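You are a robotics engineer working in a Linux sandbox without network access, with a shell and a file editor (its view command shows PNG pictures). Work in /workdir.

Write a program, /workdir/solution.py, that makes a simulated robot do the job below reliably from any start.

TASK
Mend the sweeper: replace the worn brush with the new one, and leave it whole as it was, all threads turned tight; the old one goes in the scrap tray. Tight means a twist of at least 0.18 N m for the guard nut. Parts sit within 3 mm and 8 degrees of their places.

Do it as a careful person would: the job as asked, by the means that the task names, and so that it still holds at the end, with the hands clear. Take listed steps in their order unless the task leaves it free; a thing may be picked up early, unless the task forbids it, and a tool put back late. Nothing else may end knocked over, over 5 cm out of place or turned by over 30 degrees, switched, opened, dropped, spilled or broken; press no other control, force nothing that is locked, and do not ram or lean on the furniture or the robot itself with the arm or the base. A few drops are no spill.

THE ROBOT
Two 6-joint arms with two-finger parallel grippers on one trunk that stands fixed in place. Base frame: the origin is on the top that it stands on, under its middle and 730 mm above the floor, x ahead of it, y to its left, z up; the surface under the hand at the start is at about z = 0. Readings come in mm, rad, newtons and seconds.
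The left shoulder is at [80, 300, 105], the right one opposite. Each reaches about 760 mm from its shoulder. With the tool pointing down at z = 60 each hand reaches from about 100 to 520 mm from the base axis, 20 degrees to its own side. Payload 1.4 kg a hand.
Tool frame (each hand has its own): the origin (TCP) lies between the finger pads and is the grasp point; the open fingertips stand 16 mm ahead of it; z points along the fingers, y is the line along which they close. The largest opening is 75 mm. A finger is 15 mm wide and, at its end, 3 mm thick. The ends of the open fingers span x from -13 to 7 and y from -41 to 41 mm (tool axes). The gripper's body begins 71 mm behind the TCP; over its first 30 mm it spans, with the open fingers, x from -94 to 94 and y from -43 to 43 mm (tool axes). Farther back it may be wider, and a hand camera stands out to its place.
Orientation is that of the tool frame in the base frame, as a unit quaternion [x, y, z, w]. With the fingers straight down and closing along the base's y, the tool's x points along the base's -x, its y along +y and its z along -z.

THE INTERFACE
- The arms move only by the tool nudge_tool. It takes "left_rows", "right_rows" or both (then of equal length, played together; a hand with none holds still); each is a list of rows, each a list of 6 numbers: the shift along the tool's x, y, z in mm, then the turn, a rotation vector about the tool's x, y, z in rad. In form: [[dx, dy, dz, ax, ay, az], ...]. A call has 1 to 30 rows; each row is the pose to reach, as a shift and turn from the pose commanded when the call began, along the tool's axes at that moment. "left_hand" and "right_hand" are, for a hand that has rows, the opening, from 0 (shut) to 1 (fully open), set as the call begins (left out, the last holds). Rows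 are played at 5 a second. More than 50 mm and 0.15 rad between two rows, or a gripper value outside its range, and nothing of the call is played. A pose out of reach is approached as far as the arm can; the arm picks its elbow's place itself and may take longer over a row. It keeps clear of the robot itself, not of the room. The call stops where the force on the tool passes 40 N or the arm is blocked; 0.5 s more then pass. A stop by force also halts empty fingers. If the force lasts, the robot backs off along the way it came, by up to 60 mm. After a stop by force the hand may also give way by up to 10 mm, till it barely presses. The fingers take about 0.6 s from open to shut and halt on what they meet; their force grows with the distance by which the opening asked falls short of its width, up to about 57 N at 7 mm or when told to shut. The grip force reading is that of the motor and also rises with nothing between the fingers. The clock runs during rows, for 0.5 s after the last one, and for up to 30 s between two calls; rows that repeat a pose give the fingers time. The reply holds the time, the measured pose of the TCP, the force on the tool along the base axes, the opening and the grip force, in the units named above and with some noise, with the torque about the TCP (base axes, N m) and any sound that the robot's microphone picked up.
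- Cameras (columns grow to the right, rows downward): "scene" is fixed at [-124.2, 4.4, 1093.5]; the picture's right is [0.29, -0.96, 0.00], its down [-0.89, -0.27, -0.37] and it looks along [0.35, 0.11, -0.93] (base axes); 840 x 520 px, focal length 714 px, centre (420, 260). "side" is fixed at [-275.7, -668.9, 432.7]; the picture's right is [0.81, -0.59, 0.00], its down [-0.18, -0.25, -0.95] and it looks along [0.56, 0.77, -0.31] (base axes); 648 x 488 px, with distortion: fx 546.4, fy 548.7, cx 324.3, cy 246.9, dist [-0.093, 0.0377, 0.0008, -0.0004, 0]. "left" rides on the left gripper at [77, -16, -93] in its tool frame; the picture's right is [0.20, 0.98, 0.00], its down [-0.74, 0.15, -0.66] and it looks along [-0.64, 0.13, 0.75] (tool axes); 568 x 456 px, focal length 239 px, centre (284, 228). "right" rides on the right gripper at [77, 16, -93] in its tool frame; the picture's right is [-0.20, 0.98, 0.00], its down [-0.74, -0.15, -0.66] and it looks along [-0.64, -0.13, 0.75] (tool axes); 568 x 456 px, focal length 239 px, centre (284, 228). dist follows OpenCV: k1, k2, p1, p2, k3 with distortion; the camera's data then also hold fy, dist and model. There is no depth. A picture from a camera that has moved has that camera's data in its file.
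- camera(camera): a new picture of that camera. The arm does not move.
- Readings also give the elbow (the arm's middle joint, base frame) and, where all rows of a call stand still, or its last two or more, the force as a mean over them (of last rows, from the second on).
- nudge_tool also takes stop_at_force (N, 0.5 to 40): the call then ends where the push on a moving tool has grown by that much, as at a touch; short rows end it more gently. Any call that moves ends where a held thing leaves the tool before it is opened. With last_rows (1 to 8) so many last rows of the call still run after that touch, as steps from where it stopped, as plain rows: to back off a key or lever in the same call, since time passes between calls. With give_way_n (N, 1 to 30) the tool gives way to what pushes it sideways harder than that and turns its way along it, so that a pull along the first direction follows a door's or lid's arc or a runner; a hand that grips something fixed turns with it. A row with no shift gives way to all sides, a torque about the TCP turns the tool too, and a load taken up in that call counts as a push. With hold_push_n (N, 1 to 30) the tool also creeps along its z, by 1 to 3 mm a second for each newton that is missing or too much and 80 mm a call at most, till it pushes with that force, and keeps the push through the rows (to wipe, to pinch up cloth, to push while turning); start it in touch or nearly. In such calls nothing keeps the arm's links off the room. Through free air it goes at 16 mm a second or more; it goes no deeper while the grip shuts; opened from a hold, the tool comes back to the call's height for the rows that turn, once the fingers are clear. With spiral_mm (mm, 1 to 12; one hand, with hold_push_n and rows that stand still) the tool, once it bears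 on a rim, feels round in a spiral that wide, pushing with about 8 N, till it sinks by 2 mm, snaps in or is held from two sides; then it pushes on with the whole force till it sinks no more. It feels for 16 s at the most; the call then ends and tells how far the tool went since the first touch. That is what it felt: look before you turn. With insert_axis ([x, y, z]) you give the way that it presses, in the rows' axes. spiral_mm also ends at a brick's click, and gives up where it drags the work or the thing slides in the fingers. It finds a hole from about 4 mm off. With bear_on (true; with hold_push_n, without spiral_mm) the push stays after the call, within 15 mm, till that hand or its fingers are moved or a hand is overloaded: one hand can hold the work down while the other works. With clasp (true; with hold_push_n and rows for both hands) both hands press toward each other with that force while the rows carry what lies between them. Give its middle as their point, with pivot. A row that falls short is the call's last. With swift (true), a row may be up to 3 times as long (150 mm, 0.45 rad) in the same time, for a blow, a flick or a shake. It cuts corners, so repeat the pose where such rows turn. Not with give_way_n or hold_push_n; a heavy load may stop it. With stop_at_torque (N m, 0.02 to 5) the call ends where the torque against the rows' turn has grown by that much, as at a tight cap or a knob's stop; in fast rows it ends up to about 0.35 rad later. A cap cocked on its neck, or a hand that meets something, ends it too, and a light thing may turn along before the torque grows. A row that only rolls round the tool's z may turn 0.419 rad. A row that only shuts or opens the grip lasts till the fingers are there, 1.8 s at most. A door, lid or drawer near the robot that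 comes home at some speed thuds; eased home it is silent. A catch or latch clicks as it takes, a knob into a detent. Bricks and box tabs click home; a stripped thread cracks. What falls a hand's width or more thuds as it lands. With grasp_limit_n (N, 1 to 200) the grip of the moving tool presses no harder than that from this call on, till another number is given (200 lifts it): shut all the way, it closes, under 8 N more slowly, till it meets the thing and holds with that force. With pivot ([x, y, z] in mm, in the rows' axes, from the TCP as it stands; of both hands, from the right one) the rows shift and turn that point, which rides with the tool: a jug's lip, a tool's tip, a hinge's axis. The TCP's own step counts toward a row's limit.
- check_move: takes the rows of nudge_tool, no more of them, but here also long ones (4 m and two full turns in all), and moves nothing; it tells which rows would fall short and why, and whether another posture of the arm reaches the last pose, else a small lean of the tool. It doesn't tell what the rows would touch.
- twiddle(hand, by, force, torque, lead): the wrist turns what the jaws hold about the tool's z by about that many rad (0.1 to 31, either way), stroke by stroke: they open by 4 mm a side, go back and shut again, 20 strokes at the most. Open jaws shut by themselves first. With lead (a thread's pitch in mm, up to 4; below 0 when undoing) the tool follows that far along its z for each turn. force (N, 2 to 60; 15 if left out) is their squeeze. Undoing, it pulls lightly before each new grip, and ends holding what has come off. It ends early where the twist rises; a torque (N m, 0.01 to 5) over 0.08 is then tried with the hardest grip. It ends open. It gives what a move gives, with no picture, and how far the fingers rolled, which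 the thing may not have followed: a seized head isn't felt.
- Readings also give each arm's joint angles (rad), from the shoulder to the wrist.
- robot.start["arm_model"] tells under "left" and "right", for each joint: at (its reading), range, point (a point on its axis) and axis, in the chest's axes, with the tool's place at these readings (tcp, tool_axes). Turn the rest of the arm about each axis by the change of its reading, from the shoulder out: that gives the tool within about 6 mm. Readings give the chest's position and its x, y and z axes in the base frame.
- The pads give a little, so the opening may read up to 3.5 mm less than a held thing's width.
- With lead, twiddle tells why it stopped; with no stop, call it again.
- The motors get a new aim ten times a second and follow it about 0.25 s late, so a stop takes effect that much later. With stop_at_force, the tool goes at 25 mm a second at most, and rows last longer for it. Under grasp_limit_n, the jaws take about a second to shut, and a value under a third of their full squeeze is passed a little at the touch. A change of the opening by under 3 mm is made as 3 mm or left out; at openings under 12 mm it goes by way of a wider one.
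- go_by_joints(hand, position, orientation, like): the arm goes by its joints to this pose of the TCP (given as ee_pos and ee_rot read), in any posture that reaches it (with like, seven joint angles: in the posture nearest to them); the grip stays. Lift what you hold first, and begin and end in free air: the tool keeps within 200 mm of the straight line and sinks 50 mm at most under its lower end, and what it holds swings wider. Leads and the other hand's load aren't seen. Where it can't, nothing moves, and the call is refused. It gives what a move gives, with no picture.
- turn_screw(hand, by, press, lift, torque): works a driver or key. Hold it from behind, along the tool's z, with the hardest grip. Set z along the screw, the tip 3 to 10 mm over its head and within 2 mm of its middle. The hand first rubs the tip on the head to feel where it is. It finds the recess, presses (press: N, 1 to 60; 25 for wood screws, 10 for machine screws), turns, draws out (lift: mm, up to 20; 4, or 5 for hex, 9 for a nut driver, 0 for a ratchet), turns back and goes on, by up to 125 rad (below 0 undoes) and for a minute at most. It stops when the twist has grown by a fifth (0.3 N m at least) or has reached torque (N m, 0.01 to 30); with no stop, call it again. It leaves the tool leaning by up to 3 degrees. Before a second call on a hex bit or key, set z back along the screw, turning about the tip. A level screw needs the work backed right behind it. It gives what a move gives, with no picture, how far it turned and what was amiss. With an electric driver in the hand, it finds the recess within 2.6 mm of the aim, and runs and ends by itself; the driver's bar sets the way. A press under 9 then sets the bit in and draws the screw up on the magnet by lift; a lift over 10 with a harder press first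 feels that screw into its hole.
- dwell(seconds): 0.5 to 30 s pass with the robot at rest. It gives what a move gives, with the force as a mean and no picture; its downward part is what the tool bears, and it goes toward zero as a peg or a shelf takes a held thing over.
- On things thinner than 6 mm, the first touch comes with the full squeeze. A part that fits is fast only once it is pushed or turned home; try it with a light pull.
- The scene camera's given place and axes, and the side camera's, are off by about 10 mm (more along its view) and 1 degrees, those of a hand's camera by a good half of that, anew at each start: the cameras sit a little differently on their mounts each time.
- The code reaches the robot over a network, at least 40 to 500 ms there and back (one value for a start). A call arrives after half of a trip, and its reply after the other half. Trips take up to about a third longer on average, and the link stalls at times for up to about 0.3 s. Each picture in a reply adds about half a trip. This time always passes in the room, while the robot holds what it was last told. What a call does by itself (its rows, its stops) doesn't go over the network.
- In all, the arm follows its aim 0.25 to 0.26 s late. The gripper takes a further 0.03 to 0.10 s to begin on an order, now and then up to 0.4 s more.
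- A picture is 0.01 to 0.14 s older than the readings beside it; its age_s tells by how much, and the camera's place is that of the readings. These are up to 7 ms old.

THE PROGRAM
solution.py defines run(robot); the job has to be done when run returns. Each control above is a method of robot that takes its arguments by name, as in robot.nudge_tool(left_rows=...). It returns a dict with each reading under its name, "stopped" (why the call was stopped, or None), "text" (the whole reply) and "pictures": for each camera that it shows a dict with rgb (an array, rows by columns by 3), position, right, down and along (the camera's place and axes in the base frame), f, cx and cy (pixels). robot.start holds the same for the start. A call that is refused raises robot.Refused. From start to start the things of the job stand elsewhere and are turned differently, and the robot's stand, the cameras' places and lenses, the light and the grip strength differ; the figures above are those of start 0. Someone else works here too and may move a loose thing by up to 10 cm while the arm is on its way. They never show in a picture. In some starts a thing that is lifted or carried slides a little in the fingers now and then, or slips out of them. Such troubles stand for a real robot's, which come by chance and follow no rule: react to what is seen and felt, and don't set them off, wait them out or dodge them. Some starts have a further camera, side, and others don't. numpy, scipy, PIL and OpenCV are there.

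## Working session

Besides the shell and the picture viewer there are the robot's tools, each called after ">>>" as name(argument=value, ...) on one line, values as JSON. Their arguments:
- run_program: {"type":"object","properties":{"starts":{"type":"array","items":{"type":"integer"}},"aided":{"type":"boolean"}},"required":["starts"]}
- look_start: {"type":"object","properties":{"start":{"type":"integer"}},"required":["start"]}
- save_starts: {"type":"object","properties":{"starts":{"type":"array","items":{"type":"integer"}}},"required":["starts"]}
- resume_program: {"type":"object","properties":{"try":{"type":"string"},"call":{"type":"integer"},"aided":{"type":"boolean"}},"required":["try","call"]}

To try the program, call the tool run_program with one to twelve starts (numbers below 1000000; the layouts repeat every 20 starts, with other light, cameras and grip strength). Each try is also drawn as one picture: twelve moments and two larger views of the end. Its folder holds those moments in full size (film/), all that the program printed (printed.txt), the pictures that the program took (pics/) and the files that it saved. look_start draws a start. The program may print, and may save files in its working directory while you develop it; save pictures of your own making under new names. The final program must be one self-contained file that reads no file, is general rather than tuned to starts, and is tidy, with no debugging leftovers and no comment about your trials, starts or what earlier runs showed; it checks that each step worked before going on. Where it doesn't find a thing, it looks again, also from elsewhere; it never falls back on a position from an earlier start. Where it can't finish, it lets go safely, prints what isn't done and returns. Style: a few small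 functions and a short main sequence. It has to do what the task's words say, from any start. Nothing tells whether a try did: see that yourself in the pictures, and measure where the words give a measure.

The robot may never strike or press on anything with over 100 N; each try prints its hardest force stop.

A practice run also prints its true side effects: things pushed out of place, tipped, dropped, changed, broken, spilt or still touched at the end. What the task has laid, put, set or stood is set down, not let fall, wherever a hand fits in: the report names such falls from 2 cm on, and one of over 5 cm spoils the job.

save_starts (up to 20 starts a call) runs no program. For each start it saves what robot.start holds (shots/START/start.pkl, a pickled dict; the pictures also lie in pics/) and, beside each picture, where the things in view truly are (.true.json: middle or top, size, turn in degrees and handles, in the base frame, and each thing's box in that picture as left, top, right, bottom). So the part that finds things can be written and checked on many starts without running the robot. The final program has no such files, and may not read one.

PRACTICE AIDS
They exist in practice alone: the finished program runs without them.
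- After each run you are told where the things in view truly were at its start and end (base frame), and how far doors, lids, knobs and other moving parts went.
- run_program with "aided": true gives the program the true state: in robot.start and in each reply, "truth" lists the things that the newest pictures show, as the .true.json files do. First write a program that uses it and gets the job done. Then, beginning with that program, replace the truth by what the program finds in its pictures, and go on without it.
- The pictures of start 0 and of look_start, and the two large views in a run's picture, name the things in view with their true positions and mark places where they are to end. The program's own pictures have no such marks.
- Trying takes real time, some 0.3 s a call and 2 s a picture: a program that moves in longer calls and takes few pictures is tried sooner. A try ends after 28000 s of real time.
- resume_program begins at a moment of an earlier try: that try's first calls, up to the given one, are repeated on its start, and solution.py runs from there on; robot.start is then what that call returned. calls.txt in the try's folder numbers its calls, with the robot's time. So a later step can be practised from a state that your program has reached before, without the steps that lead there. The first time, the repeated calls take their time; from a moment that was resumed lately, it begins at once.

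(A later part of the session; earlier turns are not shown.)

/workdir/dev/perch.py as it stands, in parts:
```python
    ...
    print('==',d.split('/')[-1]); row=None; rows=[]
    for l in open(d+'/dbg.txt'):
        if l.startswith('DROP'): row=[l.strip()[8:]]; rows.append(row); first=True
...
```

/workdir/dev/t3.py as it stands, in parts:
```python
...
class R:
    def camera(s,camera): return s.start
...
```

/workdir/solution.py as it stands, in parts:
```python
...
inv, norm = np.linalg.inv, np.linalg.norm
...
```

```bash
cd /workdir && sed -n 1150,1374p solution.py; cat dev/hook.py; cat dev/mkres.py; ls src; grep -n '#D$' src/*.py | cut -c1-220
```

```text
# ---------------------------------------------------------------- the nuts

PITCH, THREAD, TIGHT = 1.0, 6.0, 0.27


class Wrench:
    """An arm that turns its nut in strokes, between the angles `first` and `last` about the stud."""

    def __init__(self, bench, arm):
        self.arm, self.nut = arm, bench.nuts[arm]
        self.stud = bench.on_sweeper(self.nut.home)
        make_way_for(bench, arm)
        self.plan()
        travel(bench, arm, self.hand((self.first + self.last) / 2, 32), self.nut.opening)
        bench.look(arm)
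        self.plan()
        for angle in (self.last, (self.first + self.last) / 2, self.first):
            arm.go(self.hand(angle, 22))
            bench.look(arm)
        arm.go(self.hand(self.first, 16), wiggle=1)
        arm.go(self.hand(self.first), pace=3, shake=0.4, wiggle=0.4)

    def hand(self, angle, lift=0.0):
        return self.stud @ pose((np.clip(self.nut.height, 0, THREAD) + lift) * Z, angle * Z) @ self.grip

    def has_room(self, angle):
        return self.arm.room(self.hand(angle, -3), self.hand(angle, 22)) > 0.06

    def plan(self):
        """Takes the first grip that leaves room for long strokes, or else the best."""
        way = self.stud[:3, 3] - self.arm.pivots[0]
        middle, options = np.arctan2(way[1], way[0]) - np.pi / 2 - yaw_of(self.stud), []
        for lean in LEANS:
            self.grip, ends = self.nut.grip(lean), [middle, middle]
            for i, step in enumerate((-0.13, 0.13)):
                while abs(ends[i] - middle) < 1.25 and self.has_room(ends[i] + step):
                    ends[i] += step
            options.append((self.grip, *ends))
        self.grip, self.first, self.last = max(options, key=lambda option: min(option[2] - option[1], 2.1))
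        self.lead = (self.last - self.first) / (2 * np.pi) * PITCH
        if self.last - self.first < 0.6:
            raise Trouble(f"the {self.arm.name} arm has no room to turn its nut")

    def turn(self, start, end, squeeze, lift, step=0.28):
        """Grips the nut with that squeeze (mm) and turns it."""
        shares = [0, 0, 0, *np.linspace(0, 1, int(abs(end - start) / step) + 2), 1]
        self.arm.follow([self.hand(start + share * (end - start), share * lift) for share in shares],
                        self.nut.width - squeeze, swift=step > 0.15)
        self.check_grip()
        self.nut.height += np.sign(end - start) * self.lead
        self.nut.pose = above(self.stud, np.clip(self.nut.height, 0, THREAD))

    def swing_back(self, start, end):
        """Opens the hand and turns it, with the fingertips lifted off the guard."""
        way = [self.hand(angle, 4) for angle in np.linspace(start, end, int(abs(end - start) / 0.28) + 2)]
        goals = [self.hand(start)] * 3 + way + [self.hand(end)] * 2
        if self.arm.follow(goals, self.nut.width + 12, swift=True, stop_at_torque=0.4):
            raise Trouble(f"the fingers caught beside the {self.nut.name}")
        self.arm.note_sag(0)
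        if (self.arm.true_pose() - self.hand(end))[2, 3] > 2:
            self.arm.follow([self.hand(end, -1)] * 2)

    def check_grip(self):
        if abs(self.arm.width - self.nut.width) > 2.5:
            raise self.nut.lost("wasn't between the fingers")

    def draws_off(self):
        """Pulls lightly, and lifts the nut off if it follows."""
        arm, before = self.arm, self.arm.reading[2, 3]
        arm.follow([self.hand(self.last, lift) for lift in (3.5, 7, 7, 7)])
        if arm.reading[2, 3] - before > 2:
            arm.load, arm.held, self.nut.fast = self.nut, inv(self.grip), False
            if arm.go(self.hand(self.last, 12), pace=3, stop_at_force=7):
                arm.load, self.nut.fast = None, True
        return not self.nut.fast

    def twists_tight(self):
        """A clockwise stroke in small steps, which ends where the twist has risen to TIGHT."""
        self.arm.grip(self.nut.width - 7)
        self.check_grip()
        twists = [0.0, 0.0]
        for angle in np.arange(self.last - 0.12, self.first, -0.12):
            self.arm.follow([self.hand(angle, -1.5)] * 3)
            twists.append(self.arm.twist)
            if np.mean(twists[-3:]) > TIGHT:
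                return True
        self.nut.height -= self.lead
        return False


def on_stud(bench, nut):
    find(bench, nut)
    return nut.fast and apart(nut.pose, bench.on_sweeper(nut.home)) < 9


def unscrew(bench, arm):
    """Turns the nut off its stud and ends holding it."""
    wrench = Wrench(bench, arm)
    nut, first, last = wrench.nut, wrench.first, wrench.last
    for stroke in range(int(2 * THREAD / wrench.lead)):
        wrench.turn(first, last, 7, wrench.lead, 0.28 if stroke else 0.14)
        if nut.height > THREAD - 1.5 and wrench.draws_off():
            return
        wrench.swing_back(last, first)
    raise Trouble(f"the {nut.name} didn't come off")


def screw_down(bench, arm):
    """Runs the nut down its stud, the last turns slowly, and tightens it."""
    wrench = Wrench(bench, arm)
    nut, first, last = wrench.nut, wrench.first, wrench.last
    while nut.height > -THREAD:
        wrench.swing_back(first, last)
        if nut.height > THREAD - 0.7:
            wrench.turn(last, first, 4.5, -5, 0.14)
        elif nut.height > 0.3 + wrench.lead:
            wrench.turn(last, first, 4.5, -1.5)
        elif wrench.twists_tight():
            arm.load, arm.held = nut, inv(wrench.grip)
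            let_go(arm)
            return confirm(bench, bench.look(arm), nut, wrench.stud, 3)
    nut.height, nut.fast = THREAD, False
    raise nut.lost("didn't get tight")


# ---------------------------------------------------------------- the job

def survey(bench):
    for arm in bench.arms:
        arm.calibrate_camera(arm.shot())
        arm.go(home_pose(arm), 44)
        arm.calibrate_camera(arm.shot())
    find_sweeper(bench)
    for part in (bench.guard, bench.worn, *bench.nuts.values()):
        part.pose, part.sure = bench.on_sweeper(part.home), True


def take_off_nut(bench, arm):
    if on_stud(bench, bench.nuts[arm]):
        unscrew(bench, arm)
    park(bench, bench.nuts[arm])


def scrap_worn_brush(bench):
    worn, tray = bench.worn, bench.tray

    def in_tray():
        return above(bench.at_rest(tray, tray.pose), 6)

    find(bench, tray, bench.left)
    arm = fetch(bench, worn, in_tray())
    travel(bench, arm, raised(arm, best_turn(bench, arm, worn, in_tray(), inv(arm.held))[1] @ inv(arm.held), 85))
    if not bench.locate(bench.look(arm), tray):
        raise tray.lost("wasn't where it had been")
    set_down(bench, arm, in_tray(), 25)
    view = bench.look(arm)
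    bench.locate(view, tray)
    confirm(bench, view, worn, in_tray(), 38)


def put_in_new_brush(bench):
    find(bench, bench.new, bench.right)
    put_in(bench, bench.new, 22.5)


def put_on_nut(bench, arm):
    nut = bench.nuts[arm]
    if not on_stud(bench, nut):
        nut.height = THREAD
        put_in(bench, nut, 3, THREAD)
        nut.fast = True
    screw_down(bench, arm)


def free_hands(bench, keep_load=False):
    for arm in bench.arms:
        if arm.load and not keep_load:
            lower(arm)
            part = arm.load
            let_go(arm)
            part.sure = False
        elif not arm.load and arm.squeeze > 8:
            arm.grip(arm.width + 12)


def withdraw(bench):
    free_hands(bench)
    for arm in bench.arms:
        go_home(bench, arm)


def persist(bench, step, *args):
    """Tries a step till it works, with a fresh grip after three failures in one; tells whether it did."""
    stuck = 0
    for _ in range(12):
        try:
            free_hands(bench, stuck < 3 or not bench.sure)
            if not bench.sure and step not in (survey, withdraw):
                find_sweeper(bench)
            step(bench, *args)
            return True
        except (Trouble, bench.robot.Refused) as trouble:
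            stuck = stuck % 3 + 1 if any(arm.load for arm in bench.arms) else 0
            print(f"Trouble: {trouble}")
    return False


def run(robot):
    bench = Bench(robot)
    steps = [("find the sweeper", survey),
             ("take off the left nut", take_off_nut, bench.left),
             ("take off the right nut", take_off_nut, bench.right),
             ("take off the guard", park, bench.guard),
             ("put the worn brush in the scrap tray", scrap_worn_brush),
             ("put in the new brush", put_in_new_brush),
             ("put the guard back", put_in, bench.guard, 18),
             ("screw the right nut tight", put_on_nut, bench.right),
             ("screw the left nut tight", put_on_nut, bench.left)]
    while steps and persist(bench, *steps[0][1:]):
        steps.pop(0)
    if not persist(bench, withdraw):
        steps.append(("take the hands clear",))
    print("Not done: " + "; ".join(step[0] for step in steps) if steps else "The sweeper is mended.")

# ---- development only
import pickle as _pk, traceback as _tb
_LOG=[]; _N=[0]; _F=open('dbg.txt','w'); _T={}
def dbg(*a):
    print(*a,file=_F); _F.flush()
def pv(T): return f'{T[:3,3].round(1)} {np.degrees(turn_of(T)).round(1)}'
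np.set_printoptions(suppress=True,linewidth=200)
class _Spy:
    def __init__(s,r): s._r=r; s.start=r.start; s.Refused=r.Refused; s.n=0
    def __getattr__(s,k):
        f=getattr(s._r,k)
        def g(**a):
            r=f(**a); s.n+=1
            txt=[l for l in r['text'].split('\n') if not l.startswith(('left_','right_','chest','clock','taken','head pan'))]
            h='left' if ('left_rows' in a or a.get('hand')=='left') else 'right'
            aa={x:(f'{len(y)}x{np.round(y[-1],2).tolist()}' if x.endswith('_rows') and x!='last_rows' else (round(y,2) if isinstance(y,float) else y)) for x,y in a.items()}
            dbg(f'  [{s.n}]',aa,*([f"t={r['clock']} p={r[h+'_ee_pos']} F={r[h+'_ft_force']} M={r[h+'_ft_torque']} w={r[h+'_width']} g={r[h+'_gripper_force']}"] if 'clock' in r else []),*txt)
            s.last=r; _N[0]=s.n
            new=[]
            for x in r.get('truth') or []:
                if 'centre' not in x or 'wheel' in x['name']: continue
                old=_T.setdefault(x['name'],[]); c=np.array(x['centre'])
                if all(norm(c-o)>2.5 for o in old[-2 if 'nut' in x['name'] else -1:]): new.append((x['name'],x['centre'],x.get('yaw'),x.get('tilt')))
                else: 
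                    o=min(old[-2:],key=lambda o:norm(c-o)); old[:]=[p for p in old if p is not o]; c=o
                old.append(c)
            if new: dbg('  TRUE',new)
            return r
        return g
def keep(view,name,**k):
    _LOG.append(dict(name=name,rgb=view.rgb,f=view.f,centre=view.centre,eye=view.eye.copy(),tool=getattr(view,'tool',None),hidden=np.packbits(view.hidden),**k))
def state(b,name='',left=None):
    _LOG.append(dict(name='state '+name,n=_N[0],left=left,S=b.sweeper,busy=b.busy.name,parts={p.name:p.pose for p in b.parts+[b.tray]},sure={p.name:p.sure for p in b.parts+[b.tray]},heights=[n.height for n in b.nuts.values()],
        arms=[dict(mount=a.mount,error=a.error,doubt=a.doubt,aim=a.aim,given_mount=a.given_mount,held=a.held,sag=a.sag,load=a.load and a.load.name) for a in b.arms]))
    dbg('STATE',name,_N[0])
def dev_start(b,steps):
    if '_STATES' in globals() and b.robot.start['clock']>1:
        s=restore(b)
        if s.get('left'): steps=steps[-s['left']:]
    if 'dev_steps' in globals(): steps=dev_steps(b,steps)
    return b,steps
_run=run
def run(robot):
    robot=_Spy(robot)
    if '_STATES' in globals() and robot.start['clock']>1: patch_start(robot)
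    try: _run(robot)
    except Exception:
        dbg(_tb.format_exc()); print("CRASH", _tb.format_exc()[-300:])
    finally: _pk.dump(_LOG,open('views.pkl','wb'))
import sys,pickle,base64,zlib,numpy as np
S=pickle.load(open('/workdir/shots/0/start.pkl','rb'))
def plain(x):
    if isinstance(x,np.ndarray): return x.tolist()
    if isinstance(x,dict): return {k:plain(v) for k,v in x.items()}
    if isinstance(x,(list,tuple)): return [plain(v) for v in x]
    if isinstance(x,np.generic): return x.item()
    return x
out=[]
for a in sys.argv[1:]:
    run,name=a.split(':')
    st=[d for d in pickle.load(open(f'/workdir/runs/{run}/views.pkl','rb')) if d['name']=='state '+name or (d['name'].startswith('state') and str(d['n'])==name)][0]
    print(run,name,st['n']); out.append(plain(st))
open('/workdir/dev/_blob.py','w').write(f'''
_STATES={out!r}
_MODEL={plain(S['arm_model'])!r}
def patch_start(robot):
    st=dict(robot.start); st.setdefault('arm_model',_MODEL); st.setdefault('chest position',[0.1,-0.1,105.0])
    pic=dict(rgb=np.zeros((8,8,3),np.uint8),f=1,cx=1,cy=1,position=[0,0,0],right=[1,0,0],down=[0,1,0],along=[0,0,1])
    st['pictures']=dict(left=pic,right=pic); robot.start=st; robot.last=st
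def restore(b):
    s=min(_STATES,key=lambda s:sum(norm((np.array(d['aim'])-a.reading)[:3,3]) for d,a in zip(s['arms'],b.arms)))
    A=lambda x:None if x is None else np.array(x)
    b.sweeper,b.sure,b.busy=A(s['S']),True,getattr(b,s['busy'])
    P={{p.name:p for p in b.parts+[b.tray]}}
    for n,T in s['parts'].items(): P[n].pose=A(T); P[n].sure=s['sure'][n]
    for n,h in zip(b.nuts.values(),s['heights']): n.height=h
    for d,a in zip(s['arms'],b.arms):
        for k in ('mount','error','doubt','aim','given_mount','held','sag'): setattr(a,k,A(d[k]))
        a.load=P[d['load']] if d['load'] else None
    b.robot.n=s['n']; dbg('RESTORED',s['name'],s['n'])
    return s
''')
10_geom.py
20_fit.py
30_shapes.py
40_arm.py
50_bench.py
60_moves.py
70_nuts.py
80_job.py
src/40_arm.py:48:        self.force = get("ft_force")  #D
src/40_arm.py:158:        dbg('  settle', (self.aim - self.reading)[:3, 3].round(1), np.degrees(difference(self.aim, self.reading)[3:]).round(1), self.sag[:3].round(1), np.degrees(self.sag[3:]).round(1))  #D
src/40_arm.py:178:        dbg('mount', self.name, fit.count, round(fit.share, 2), (fit.x * MOUNT_SLACK)[:3].round(1))  #D
src/50_bench.py:158:        dbg('spot_sweeper', fit and (fit.count, round(fit.share, 2), pv(fit.pose)))  #D
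src/50_bench.py:180:        _m = self.sweeper @ inv(fit.pose) @ view.tool; _p = view.tool  #D
src/50_bench.py:181:        keep(view, arm.name, S=self.sweeper, parts={p.name: p.pose for p in self.parts + [self.tray]}, held=arm.held if arm.load else None, load=arm.load and arm.load.name, closed=self.closed(), width
src/50_bench.py:182:        dbg('look', len(_LOG) - 1, arm.name[0], fit.count, round(fit.share, 2), 'surprise', (_m[:3, 3] - _p[:3, 3]).round(1), np.degrees(turn_of(_m @ inv(_p))).round(1), 'at', place(inv(self.sweeper),
src/50_bench.py:192:        _LOG[-1].update(eye=view.eye.copy(), tool=view.tool, hidden=np.packbits(view.hidden))  #D
src/50_bench.py:205:        dbg('  load', part.name, still.count, round(still.share, 2), (still.x * still.slack)[:3].round(1), '|', slid.count, pv(inv(guess) @ slid.pose), 'at', pv(inv(self.sweeper) @ upright(guess)))  #
src/50_bench.py:208:            dbg('  SLID')  #D
src/50_bench.py:232:        dbg('  refit', part.name, self.convinces(fit, part), fit.count, round(fit.share, 2), pv(inv(guess) @ fit.pose), 'at', pv(inv(self.sweeper) @ fit.pose))  #D
src/50_bench.py:261:        dbg('  locate', part.name, part.sure and pv(inv(self.sweeper) @ part.pose))  #D
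src/60_moves.py:141:    dbg('grip', part.name, [(round(o[0], 2), o[1].name[0], pv(o[2])) for o in sorted(options, key=lambda o: -o[0])[:1]])  #D
src/60_moves.py:173:    dbg('down', part.name, pv(inv(hand) @ arm.true_pose()), (arm.true_pose() - hand)[:3, 3].round(1), [place(inv(bench.sweeper) @ arm.true_pose(), finger_points(FINGER[1:4], arm.width, s)).round(1).to
src/60_moves.py:179:    dbg('pick', part.name, arm.width, arm.squeeze, pv(inv(hand) @ arm.true_pose()))  #D
src/60_moves.py:201:    dbg('held', fit.count, round(fit.share, 2), pv(grip @ arm.held))  #D
src/60_moves.py:222:        dbg('  lower', touched, (here - arm.true_pose())[:3, 3].round(1))  #D
src/60_moves.py:239:    dbg('set', arm.load.name, pv(inv(target) @ arm.true_pose() @ arm.held))  #D
src/60_moves.py:250:        dbg('hover', arm.load.name, pv(inv(target) @ arm.load.pose))  #D
src/60_moves.py:267:        dbg('seat down', depth, aside, part.name, pv(inv(target) @ part.pose), arm.force)  #D
src/60_moves.py:271:            dbg('seat home', part.name, pv(inv(target) @ part.pose), arm.force)  #D
src/70_nuts.py:22:        dbg('  descent', (arm.true_pose() - self.hand(self.first))[:3, 3].round(1))  #D
src/70_nuts.py:42:        dbg('strokes', np.degrees([np.arccos(-self.grip[2, 2]), self.first - middle, self.last - middle]).round())  #D
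src/70_nuts.py:54:        dbg('  turn', squeeze, round(self.nut.height, 1), (self.arm.true_pose() - self.hand(end))[:3, 3].round(1))  #D
src/70_nuts.py:65:        dbg('  swing', round(self.nut.height, 1), (self.arm.true_pose() - self.hand(end))[:3, 3].round(1))  #D
src/70_nuts.py:75:        dbg('pull', round(self.nut.height, 1), round(arm.reading[2, 3] - before, 1), arm.force)  #D
src/70_nuts.py:91:                dbg('TIGHT', round(self.nut.height, 2), np.round(twists[2:], 2))  #D
src/70_nuts.py:93:        dbg('twist', round(self.nut.height, 2), np.round(twists[2:], 2))  #D
src/80_job.py:80:            dbg('TROUBLE', _N[0], trouble)  #D
src/80_job.py:95:    bench, steps = dev_start(bench, steps)  #D
src/80_job.py:97:        state(bench, steps[0][0], len(steps) - 1)  #D
```

```bash
cd /workdir && awk '$2>690 && $2<860' runs/029_start283/calls.txt | awk '{printf "%s:%s%s ", $1,$2,($4=="camera"?"C":"")} END{print ""}'; echo; awk '$2>720 && $2<900' runs/029_start281/calls.txt | awk '{printf "%s:%s%s ", $1,$2,($4=="camera"?"C":"")} END{print ""}'; echo; awk '$2>990' runs/029_start281/calls.txt | awk '{printf "%s:%s%s ", $1,$2,($4=="camera"?"C":"")} END{print ""}'; sed -n 386,530p solution.py; sed -n 1035,1040p solution.py; sed -n 640,660p solution.py
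```

```text
299:690.3 300:693.9 301:697.5 302:701.0 303:704.6 304:708.2 305:711.8 306:715.4 307:718.8 308:722.4 309:726.0 310:729.5 311:733.1 312:736.8 313:740.4 314:744.0 315:747.6 316:751.2 317:752.8 318:753.9 319:755.1 320:756.3 321:757.5 322:758.6 323:759.8 324:761.0 325:762.1 326:763.3 327:764.6 328:765.8 329:766.9 330:768.1 331:769.3 332:770.5 333:771.6 334:772.8 335:774.0 336:775.2 337:778.7 338:780.3 339:781.5 340:782.7 341:783.8 342:785.0 343:786.2 344:787.4 345:788.5 346:789.7 347:791.3 348:792.9 349:792.9C 350:798.2 351:801.4 352:801.4C 353:802.6 354:803.8 355:806.5 356:806.6C 357:809.5 358:813.2 359:814.8 360:814.9C 361:816.9 362:817.8 363:819.7 364:819.8C 365:822.6 366:822.7C 367:825.6 368:825.6C 369:829.1 370:835.7 371:838.5 372:838.5C 373:841.6 374:841.6C 375:842.5 376:844.0 377:845.6 378:845.7C 379:846.6 380:846.7C 381:850.4 382:850.5C 383:854.1 384:854.2C 385:857.9 386:857.9C 

302:720.9 303:724.7 304:728.6 305:732.5 306:736.3 307:740.2 308:744.1 309:748.0 310:751.8 311:755.7 312:759.6 313:763.4 314:767.3 315:768.9 316:770.2 317:771.4 318:772.7 319:773.9 320:775.2 321:776.5 322:777.7 323:779.1 324:780.4 325:781.6 326:782.9 327:784.1 328:785.4 329:786.6 330:787.9 331:789.1 332:790.4 333:791.6 334:792.9 335:794.1 336:795.4 337:799.2 338:800.9 339:802.2 340:803.4 341:804.7 342:805.9 343:807.2 344:808.4 345:809.7 346:810.9 347:812.2 348:813.4 349:814.7 350:816.0 351:817.2 352:818.5 353:819.7 354:821.4 355:823.0 356:823.2C 357:827.6 358:831.9 359:832.1C 360:833.1 361:834.4 362:837.2 363:837.4C 364:840.4 365:844.3 366:845.9 367:846.0C 368:848.2 369:849.1 370:851.2 371:851.3C 372:854.5 373:854.6C 374:857.6 375:857.7C 376:861.5 377:868.1 378:871.2 379:871.4C 380:874.5 381:874.6C 382:875.6 383:877.3 384:878.9 385:879.0C 386:880.3 387:880.4C 388:884.1 389:884.2C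 390:887.8 391:887.9C 392:891.5 393:891.6C 394:894.8 395:898.6 

420:990.5 421:994.2 422:997.9 423:1001.5 424:1005.2 425:1008.9 426:1012.5 427:1016.2 428:1017.8 429:1019.1 430:1020.3 431:1021.6 432:1022.8 433:1024.1 434:1025.3 435:1026.6 436:1027.8 437:1029.1 438:1030.4 439:1031.6 440:1032.9 441:1034.1 442:1035.5 443:1036.7 444:1038.0 445:1039.2 446:1040.5 447:1041.8 448:1045.4 449:1046.7 450:1048.3 451:1049.6 452:1050.8 453:1052.1 454:1053.3 455:1054.6 456:1056.0 457:1057.2 458:1058.5 459:1059.7 460:1061.0 461:1062.2 462:1063.9 463:1065.5 464:1065.7C 465:1066.6 466:1071.1 
class Arm:
    """Goals are true poses.  `error` holds the joints' offsets and the arm's misplacement (x, y, z, yaw),
    learnt from the hand camera's pictures of the sweeper; `aim` is the pose last commanded."""

    def __init__(self, robot, name):
        self.robot, self.name, self.side = robot, name, 1 if name == "left" else -1
        model, chest = robot.start["arm_model"][name], np.array(robot.start["chest position"])
        self.real = [i for i, axis in enumerate(model["axis"]) if norm(axis) > 0.5]
        self.rest, self.limits, self.axes, self.pivots = (
            np.array(model[key], float)[self.real] for key in ("at", "range", "axis", "point"))
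        self.axes, self.pivots = unit(self.axes), self.pivots + chest
        self.rest_pose = frame(model["tcp"] + chest, np.array(model["tool_axes"]).T)
        self.error, self.doubt = np.zeros(10), np.diag(ERROR_SPREAD ** 2)
        self.load, self.held, self.sag = None, None, np.zeros(6)
        self.take(robot.start)
        self.aim = self.reading
        self.mount = self.given_mount = inv(self.reading) @ View(robot.start["pictures"][name]).eye
        self.mount_fits, self.white = [], np.ones(3)

    def take(self, reply):
        get = lambda key: np.array(reply[f"{self.name}_{key}"], float)
        self.reading = pose(get("ee_pos"), Rotation.from_quat(get("ee_rot")).as_rotvec())
        self.joints, self.width = get("joint angles")[self.real], float(get("width"))
        self.twist, self.squeeze = get("ft_torque")[2], float(get("gripper_force"))

    def chain(self, joints):
        T, axes, pivots = np.eye(4), [], []
        for axis, pivot, angle in zip(self.axes, self.pivots, joints - self.rest):
            axes.append(T[:3, :3] @ axis)
            pivots.append(place(T, pivot))
            link = pose(turn=axis * angle)
            link[:3, 3] = pivot - link[:3, :3] @ pivot
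            T = T @ link
        T = T @ self.rest_pose
        return T, np.hstack([np.cross(axes, T[:3, 3] - pivots), axes]).T

    def stand(self, error=None):
        error = self.error if error is None else error
        return pose(error[6:9], error[9] * Z)

    def true_pose(self, error=None):
        error = self.error if error is None else error
        correction = self.chain(self.joints + error[:6])[0] @ inv(self.chain(self.joints)[0])
        return self.stand(error) @ correction @ self.reading

    def solve(self, goal):
        """Joint readings for a goal, and how far (rad) they are from any limit."""
        if goal[0, 3] < TRUNK:
            return self.rest, -1.0
        goal = inv(self.stand()) @ goal
        joints, way = self.rest.copy(), goal[:3, 3] - self.pivots[0]
        joints[0] += np.arctan2(way[1], way[0]) * self.axes[0, 2]
        across = inv(self.chain(joints)[0])[:3, :3] @ goal[:3, :3]
        roll = np.arctan2(across[1, 0] - across[0, 1], across[0, 0] + across[1, 1])
        joints[5] += roll * np.sign(self.axes[5] @ self.rest_pose[:3, 2])
        for _ in range(25):
            T, slope = self.chain(joints)
            miss = difference(goal, T)
            if norm(miss[:3]) + 200 * norm(miss[3:]) < 0.02:
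                joints = joints - self.error[:6]
                joints[5] = (joints[5] + np.pi) % (2 * np.pi) - np.pi
                room = np.minimum(joints - self.limits[:, 0], self.limits[:, 1] - joints)
                return joints, min(room.min(), 0.5 * room[2] - 0.1)
            step = np.linalg.solve(slope, miss)
            joints = joints + step * min(1, 0.4 / abs(step).max())
        return joints, -1.0

    def room(self, *goals):
        return min(self.solve(goal)[1] for goal in goals)

    def joints_for(self, goal):
        joints, room = self.solve(goal)
        if room < -0.02:
            raise Trouble(f"the {self.name} arm can't reach {goal[:3, 3].round()}")
        return joints

    def play(self, aims, opening=None, **options):
        """Plays the aims, in short enough rows; tells whether a stop that was asked for ended them."""
        path, longest = [], 2.9 if options.get("swift") else 0.97
        for A, B in zip([self.aim, *aims], aims):
            step = step_between(A, B)
            n = int(max(norm(step[:3]) / 50, norm(step[3:]) / 0.15) / longest) + 1
            path += [A @ pose(*np.split(step * (i + 1) / n, 2)) for i in range(n)]
        if opening is not None:
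            options[f"{self.name}_hand"] = float(np.clip(opening / 75, 0, 1))
        for i in range(0, len(path), 30):
            options[f"{self.name}_rows"] = [step_between(self.aim, aim).tolist() for aim in path[i:i + 30]]
            reply = self.robot.nudge_tool(**options)
            self.take(reply)
            fell_short = "out of reach" in reply["text"]
            self.aim = self.reading if reply["stopped"] or fell_short else path[i:i + 30][-1]
            if self.load and (self.width < self.load.width - 4.5 or "left the tool" in str(reply["stopped"])):
                raise self.unload().lost("slipped out")
            if fell_short:
                raise Trouble(f"the {self.name} arm came to the end of its reach")
            if reply["stopped"] and not {"stop_at_force", "stop_at_torque"} & set(options):
                raise Trouble(f"the {self.name} arm {reply['stopped']}")
            if reply["stopped"]:
                return True
        return False

    def unload(self):
        part, self.load, self.sag = self.load, None, np.zeros(6)
        part.pose = upright(self.true_pose() @ self.held)
        return part

    def aim_for(self, joints):
        return nudged(self.chain(joints)[0], self.sag)

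    def follow(self, goals, opening=None, **options):
        return self.play([self.aim_for(self.joints_for(goal)) for goal in goals], opening, **options)

    def go(self, goal, opening=None, pace=20.0, shake=0.0, wiggle=0.0, **options):
        """Goes by the joints at that pace (mm a row).  A shake on the way and a fading wiggle at the end
        free them of their friction."""
        joints, here = self.joints_for(goal), nudged(self.aim, -self.sag)
        end = self.chain(joints)[0]
        start = self.joints + np.linalg.solve(self.chain(self.joints)[1], difference(here, self.reading))
        n = int(max(norm(end[:3, 3] - here[:3, 3]), abs(joints - start).max() * 220) / pace) + 1
        aims = [self.aim_for(start + (joints - start) * i / n + shake * WIGGLE[0] * (-1) ** (n + 1 - i))
                for i in range(1, n + 1)]
        for aim, level in zip(aims, np.linspace(here[2, 3], end[2, 3], n + 1)[1:] * (not shake)):
            aim[2, 3] = max(aim[2, 3], level)
        if wiggle:
            aims += [self.aim_for(joints + wiggle * row) for row in WIGGLE]
        return self.play(aims, opening, **options)

    def settle(self, goal):
        self.go(goal, pace=8, wiggle=1.0)
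        self.note_sag()

    def note_sag(self, turn_share=0.6):
        """Notes how far the arm, at rest in free air, hangs off its aim."""
        sag = np.clip(difference(self.aim, self.reading), -MOST_SAG, MOST_SAG)
        self.sag = self.sag + np.repeat([0.6, turn_share], 3) * (sag - self.sag)

    def grip(self, opening):
        self.play([self.aim] * 4, opening)

    def shot(self):
        return self.robot.camera(camera=self.name)["pictures"][self.name]

    def situate(self, view):
        view.tool, view.white = self.true_pose(), self.white
        view.eye = view.tool @ self.mount
def let_go(arm):
    part = arm.unload()
    arm.grip(part.opening)
    arm.go(above(arm.true_pose(), 2 * part.half[2] + 12), pace=6)


class Nut(Part):
    """`height` is how far up its stud it has been turned."""

    half, tint, outline = (13, 13, 6), staticmethod(black), staticmethod(nut_outline)
    tilts = [0.5 * pose(turn=angle * Z)[:3, 0] for angle in np.radians(np.arange(0, 360, 60))]
    tip, width, opening = -3.5, 24.4, 44

    def __init__(self, arm):
        super().__init__(f"{arm.name} nut")
        self.home, self.berth = (0, arm.side * STUD, DECK + 15), (-127, arm.side * 60, DECK + 6)
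        self.height, self.fast = 0.0, True

    def ways(self, T):
        """Level, and with the fingers across its lean if it has one."""
        if T[2, 2] > UPRIGHT:
            yaws = yaw_of(T) + np.radians(np.arange(0, 360, 15))
        else:
            yaws = np.arctan2(T[0, 2], -T[1, 2]) + np.radians([0, 15, -15, 180, 195, 165])
        return [(1, pose(T[:3, 3], yaw * Z)) for yaw in yaws]
```

```bash
cd /workdir && for d in runs/02[2-7]_start*; do [ -f $d/dbg.txt ] && grep -H "^TIGHT" $d/dbg.txt | sed 's/runs\///; s/\/dbg.txt//' ; done | cut -c1-200 | tail -60
```

```text
027_start209:TIGHT 0.21 [-0.02  0.05  0.01  0.02  0.08  0.06  0.02  0.02  0.01  0.05  0.11  0.15  0.2   0.22  0.36  0.53]
027_start209:TIGHT 0.21 [0.08 0.05 0.03 0.05 0.07 0.06 0.01 0.02 0.02 0.05 0.03 0.09 0.16 0.23 0.28 0.37]
027_start221:TIGHT 0.21 [0.04 0.02 0.02 0.03 0.04 0.04 0.01 0.   0.04 0.03 0.   0.08 0.14 0.22 0.26 0.45]
027_start221:TIGHT 0.02 [0.02 0.06 0.09 0.11 0.18 0.32 0.4 ]
027_start223:TIGHT 0.02 [0.   0.05 0.13 0.22 0.33 0.4 ]
027_start223:TIGHT 0.21 [0.06 0.   0.06 0.   0.01 0.02 0.02 0.02 0.01 0.02 0.02 0.03 0.11 0.15 0.24 0.37 0.45]
027_start224:TIGHT 0.21 [ 0.05  0.    0.06  0.    0.03  0.04 -0.02  0.03  0.1   0.01  0.07  0.08  0.11  0.2   0.23  0.37  0.46]
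027_start224:TIGHT 0.21 [0.04 0.05 0.03 0.04 0.   0.   0.02 0.04 0.05 0.03 0.   0.04 0.08 0.16 0.2  0.39 0.42]
027_start226:TIGHT 0.21 [0.   0.07 0.04 0.05 0.07 0.03 0.05 0.02 0.04 0.04 0.02 0.07 0.13 0.2  0.24 0.27 0.4 ]
027_start226:TIGHT 0.04 [0.08 0.03 0.11 0.13 0.24 0.31 0.37]
027_start229:TIGHT 0.21 [0.03 0.03 0.02 0.02 0.04 0.   0.01 0.02 0.   0.03 0.08 0.07 0.18 0.2  0.31 0.48]
027_start229:TIGHT 0.21 [0.03 0.02 0.03 0.05 0.09 0.03 0.01 0.04 0.   0.07 0.09 0.15 0.21 0.32 0.46]
027_start235:TIGHT 0.21 [ 0.03  0.04  0.03  0.02 -0.04  0.07  0.    0.01  0.08  0.07  0.09  0.14  0.19  0.34  0.46]
027_start235:TIGHT 0.21 [0.04 0.02 0.03 0.04 0.02 0.02 0.   0.01 0.03 0.1  0.05 0.13 0.21 0.3  0.42]
027_start249:TIGHT 0.21 [ 0.03  0.04  0.02  0.01 -0.02  0.    0.02  0.    0.01  0.03  0.09  0.1   0.2   0.26  0.33  0.49]
027_start249:TIGHT 0.21 [0.08 0.03 0.   0.02 0.05 0.06 0.04 0.02 0.04 0.06 0.14 0.23 0.3  0.38]
```

```bash
cd /workdir && cat > dev/probe_tight.py <<'EOF'
import numpy as np
from scipy.spatial.transform import Rotation
def run(robot):
    r=robot.start
    h='right' if r['right_gripper_force']>r['left_gripper_force'] else 'left'
    def nut():
        t=robot.camera(camera=h)['truth']; p=np.array(r[h+'_ee_pos'])
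        n=min((x for x in t if 'nut' in x['name']),key=lambda x:np.linalg.norm(np.array(x['centre'])-p))
        return n['centre'],n.get('yaw'),n.get('tilt')
    def show(tag):
        R=Rotation.from_quat(r[h+'_ee_rot']).as_matrix()
        print(tag,'hand yaw',round(np.degrees(np.arctan2(-R[0,1],R[1,1])),1),'M',r[h+'_ft_torque'],'F',r[h+'_ft_force'],'w',r[h+'_width'],r[h+'_gripper_force'],nut())
    def turn(a):
        R=Rotation.from_quat(r[h+'_ee_rot']).as_matrix()
        return robot.nudge_tool(**{h+'_rows':[[0,0,0,*(R.T@[0,0,a]).tolist()]]*3})
    show('start')
    r=robot.dwell(seconds=1); show('dwell')
    for i in range(5):
        r=turn(-0.06); show('cw')
    for i in range(14):
        r=turn(0.08); show('ccw')
EOF
cp dev/probe_tight.py solution.py
```

```text
(no output)
```

>>> resume_program(try="029_start283", call=346, aided=true)

```text
start 283: the program ran to its end; ended at 816 s after 41 calls; force stops 0; side effects: service nut is still touched; picture: runs/030_start283/film.png
truly, at the start (base frame, mm): brush middle [309.0, -282.0, 25.0], turned -72.0 degrees; brush guard middle [400.0, 40.0, 77.0], turned -90.0 degrees; guard nut middle [400.0, 137.0, 87.0], turned -90.0 degrees; guard nut middle [400.0, -57.0, 87.0], turned -90.0 degrees; worn brush middle [400.0, 40.0, 67.0], turned -90.0 degrees; scrap tray top [310.0, 360.0, 4.0], turned -90.0 degrees; left drive wheel middle [368.0, 182.0, 67.0], turned to -0.0 degrees (shut 0.0, open 360.0); brush holder middle [308.0, -282.0, 13.0], turned 18.0 degrees; scrap tray middle [310.0, 360.0, 15.0], turned -90.0 degrees; right drive wheel middle [368.0, -102.0, 67.0], turned to -0.0 degrees (shut 0.0, open 360.0); service leaflet middle [616.0, 410.0, 133.0], turned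 -89.0 degrees; upturned sweeper middle [400.0, 40.0, 49.0], turned -90.0 degrees
truly, at the end (base frame, mm): brush middle [401.0, 41.0, 66.0], turned -90.0 degrees; brush guard middle [400.0, 40.0, 77.0], turned -90.0 degrees; guard nut middle [273.0, 100.0, 78.0], turned -111.0 degrees; guard nut middle [401.0, -57.0, 87.0], turned -45.0 degrees; worn brush middle [303.0, 360.0, 21.0], turned -90.0 degrees; scrap tray top [310.0, 360.0, 4.0], turned -90.0 degrees; right drive wheel middle [369.0, -102.0, 67.0], turned to 0.0 degrees (shut 0.0, open 360.0); upturned sweeper middle [401.0, 40.0, 49.0], turned -90.0 degrees; scrap tray middle [310.0, 360.0, 15.0], turned -90.0 degrees; left drive wheel middle [368.0, 182.0, 67.0], turned to 0.0 degrees (shut 0.0, open 360.0); brush holder middle [308.0, -282.0, 13.0], turned 18.0 degrees; service leaflet middle [616.0, 410.0, 133.0], turned -89.0 degrees
truly, parts that move: left drive wheel turns from 0 (shut) to 360 (open) degrees: -0 at the start, -0 to -0 on the way, 0 at the end; right drive wheel turns from 0 (shut) to 360 (open) degrees: -0 at the start, -0 to -0 on the way, 0 at the end
start hand yaw 50.4 M [0.06, 0.06, 0.47] F [0.6, -0.8, 3.1] w 24.6 54.5 ([401.0, -57.0, 87.0], -75.0, 0)
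dwell hand yaw 50.2 M [0.01, 0.05, 0.39] F [1.1, -1.1, 1.7] w 24.6 54.6 ([401.0, -57.0, 87.0], -75.0, 0)
cw hand yaw 47.4 M [0.07, 0.06, 0.53] F [0.5, -1.2, 2.4] w 24.6 54.3 ([401.0, -57.0, 87.0], -78.0, 0)
cw hand yaw 44.6 M [0.24, 0.21, 0.66] F [2.0, -2.6, 3.3] w 24.7 55.0 ([401.0, -57.0, 87.0], -80.0, 0)
cw hand yaw 41.4 M [-0.1, 0.14, 0.66] F [0.7, 0.2, 3.7] w 24.7 54.3 ([401.0, -57.0, 87.0], -83.0, 0)
cw hand yaw 38.5 M [0.28, 0.27, 0.8] F [2.1, -2.8, 2.7] w 24.7 54.9 ([401.0, -57.0, 87.0], -86.0, 0)
cw hand yaw 35.5 M [-0.09, -0.16, 0.73] F [-0.3, -1.0, 1.3] w 24.7 55.1 ([401.0, -57.0, 87.0], -88.0, 0)
ccw hand yaw 35.6 M [-0.09, 0.02, 0.07] F [0.0, 1.3, 2.5] w 24.7 55.0 ([401.0, -57.0, 87.0], -88.0, 0)
ccw hand yaw 36.2 M [0.04, 0.12, -0.42] F [-0.4, -0.2, 2.1] w 24.7 54.4 ([401.0, -57.0, 87.0], -88.0, 0)
ccw hand yaw 40.0 M [-0.15, -0.08, -0.53] F [-2.6, 0.2, 0.6] w 24.4 53.7 ([401.0, -57.0, 87.0], -88.0, 0)
ccw hand yaw 45.4 M [0.06, -0.06, -0.41] F [-0.7, -1.0, 0.1] w 24.2 52.1 ([401.0, -57.0, 87.0], -87.0, 0)
ccw hand yaw 49.1 M [0.17, 0.02, -0.52] F [-1.6, -0.7, 0.0] w 24.1 52.0 ([401.0, -57.0, 87.0], -87.0, 0)
ccw hand yaw 53.0 M [0.3, 0.18, -0.65] F [-0.4, -0.5, -0.2] w 24.2 52.5 ([401.0, -57.0, 87.0], -84.0, 0)
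ccw hand yaw 57.7 M [-0.05, 0.15, -0.58] F [-0.7, -0.3, 0.5] w 24.2 51.9 ([401.0, -57.0, 87.0], -80.0, 0)
ccw hand yaw 62.8 M [0.01, -0.03, -0.56] F [-2.0, 0.0, 0.9] w 24.2 52.2 ([401.0, -57.0, 87.0], -75.0, 0)
ccw hand yaw 68.2 M [0.13, -0.31, -0.43] F [-2.5, 0.8, 1.9] w 24.2 52.0 ([401.0, -57.0, 87.0], -70.0, 0)
ccw hand yaw 73.2 M [0.05, 0.7, -0.25] F [1.6, -0.2, 1.8] w 24.2 52.4 ([401.0, -57.0, 87.0], -65.0, 0)
ccw hand yaw 78.0 M [-0.06, 0.33, -0.26] F [0.3, 1.2, 2.2] w 24.2 53.0 ([401.0, -57.0, 87.0], -60.0, 0)
ccw hand yaw 83.1 M [0.34, -0.06, -0.22] F [-2.0, -0.9, 0.4] w 24.2 52.1 ([401.0, -57.0, 87.0], -55.0, 0)
ccw hand yaw 88.1 M [0.12, -0.25, -0.15] F [-2.4, -0.5, 0.0] w 24.2 52.4 ([401.0, -57.0, 87.0], -50.0, 0)
ccw hand yaw 92.7 M [-0.24, 0.37, -0.11] F [1.1, 0.7, 1.0] w 24.3 52.4 ([401.0, -57.0, 87.0], -45.0, 0)
```

```bash
cd /workdir && cp solution_clean_v2.py solution.py && cmp solution.py runs/029_start283/solution.py && cmp solution.py runs/028_start260/solution.py && echo identical && grep -n -E "open\(|pickle|dbg|truth|#D" solution.py; cat runs/028_start*/printed.txt runs/029_start*/printed.txt | sort | uniq -c
```

```text
identical
     24 The sweeper is mended.
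      2 Trouble: the guard slipped out
      1 Trouble: the new brush needs another grip
      1 Trouble: the new brush slipped out
```

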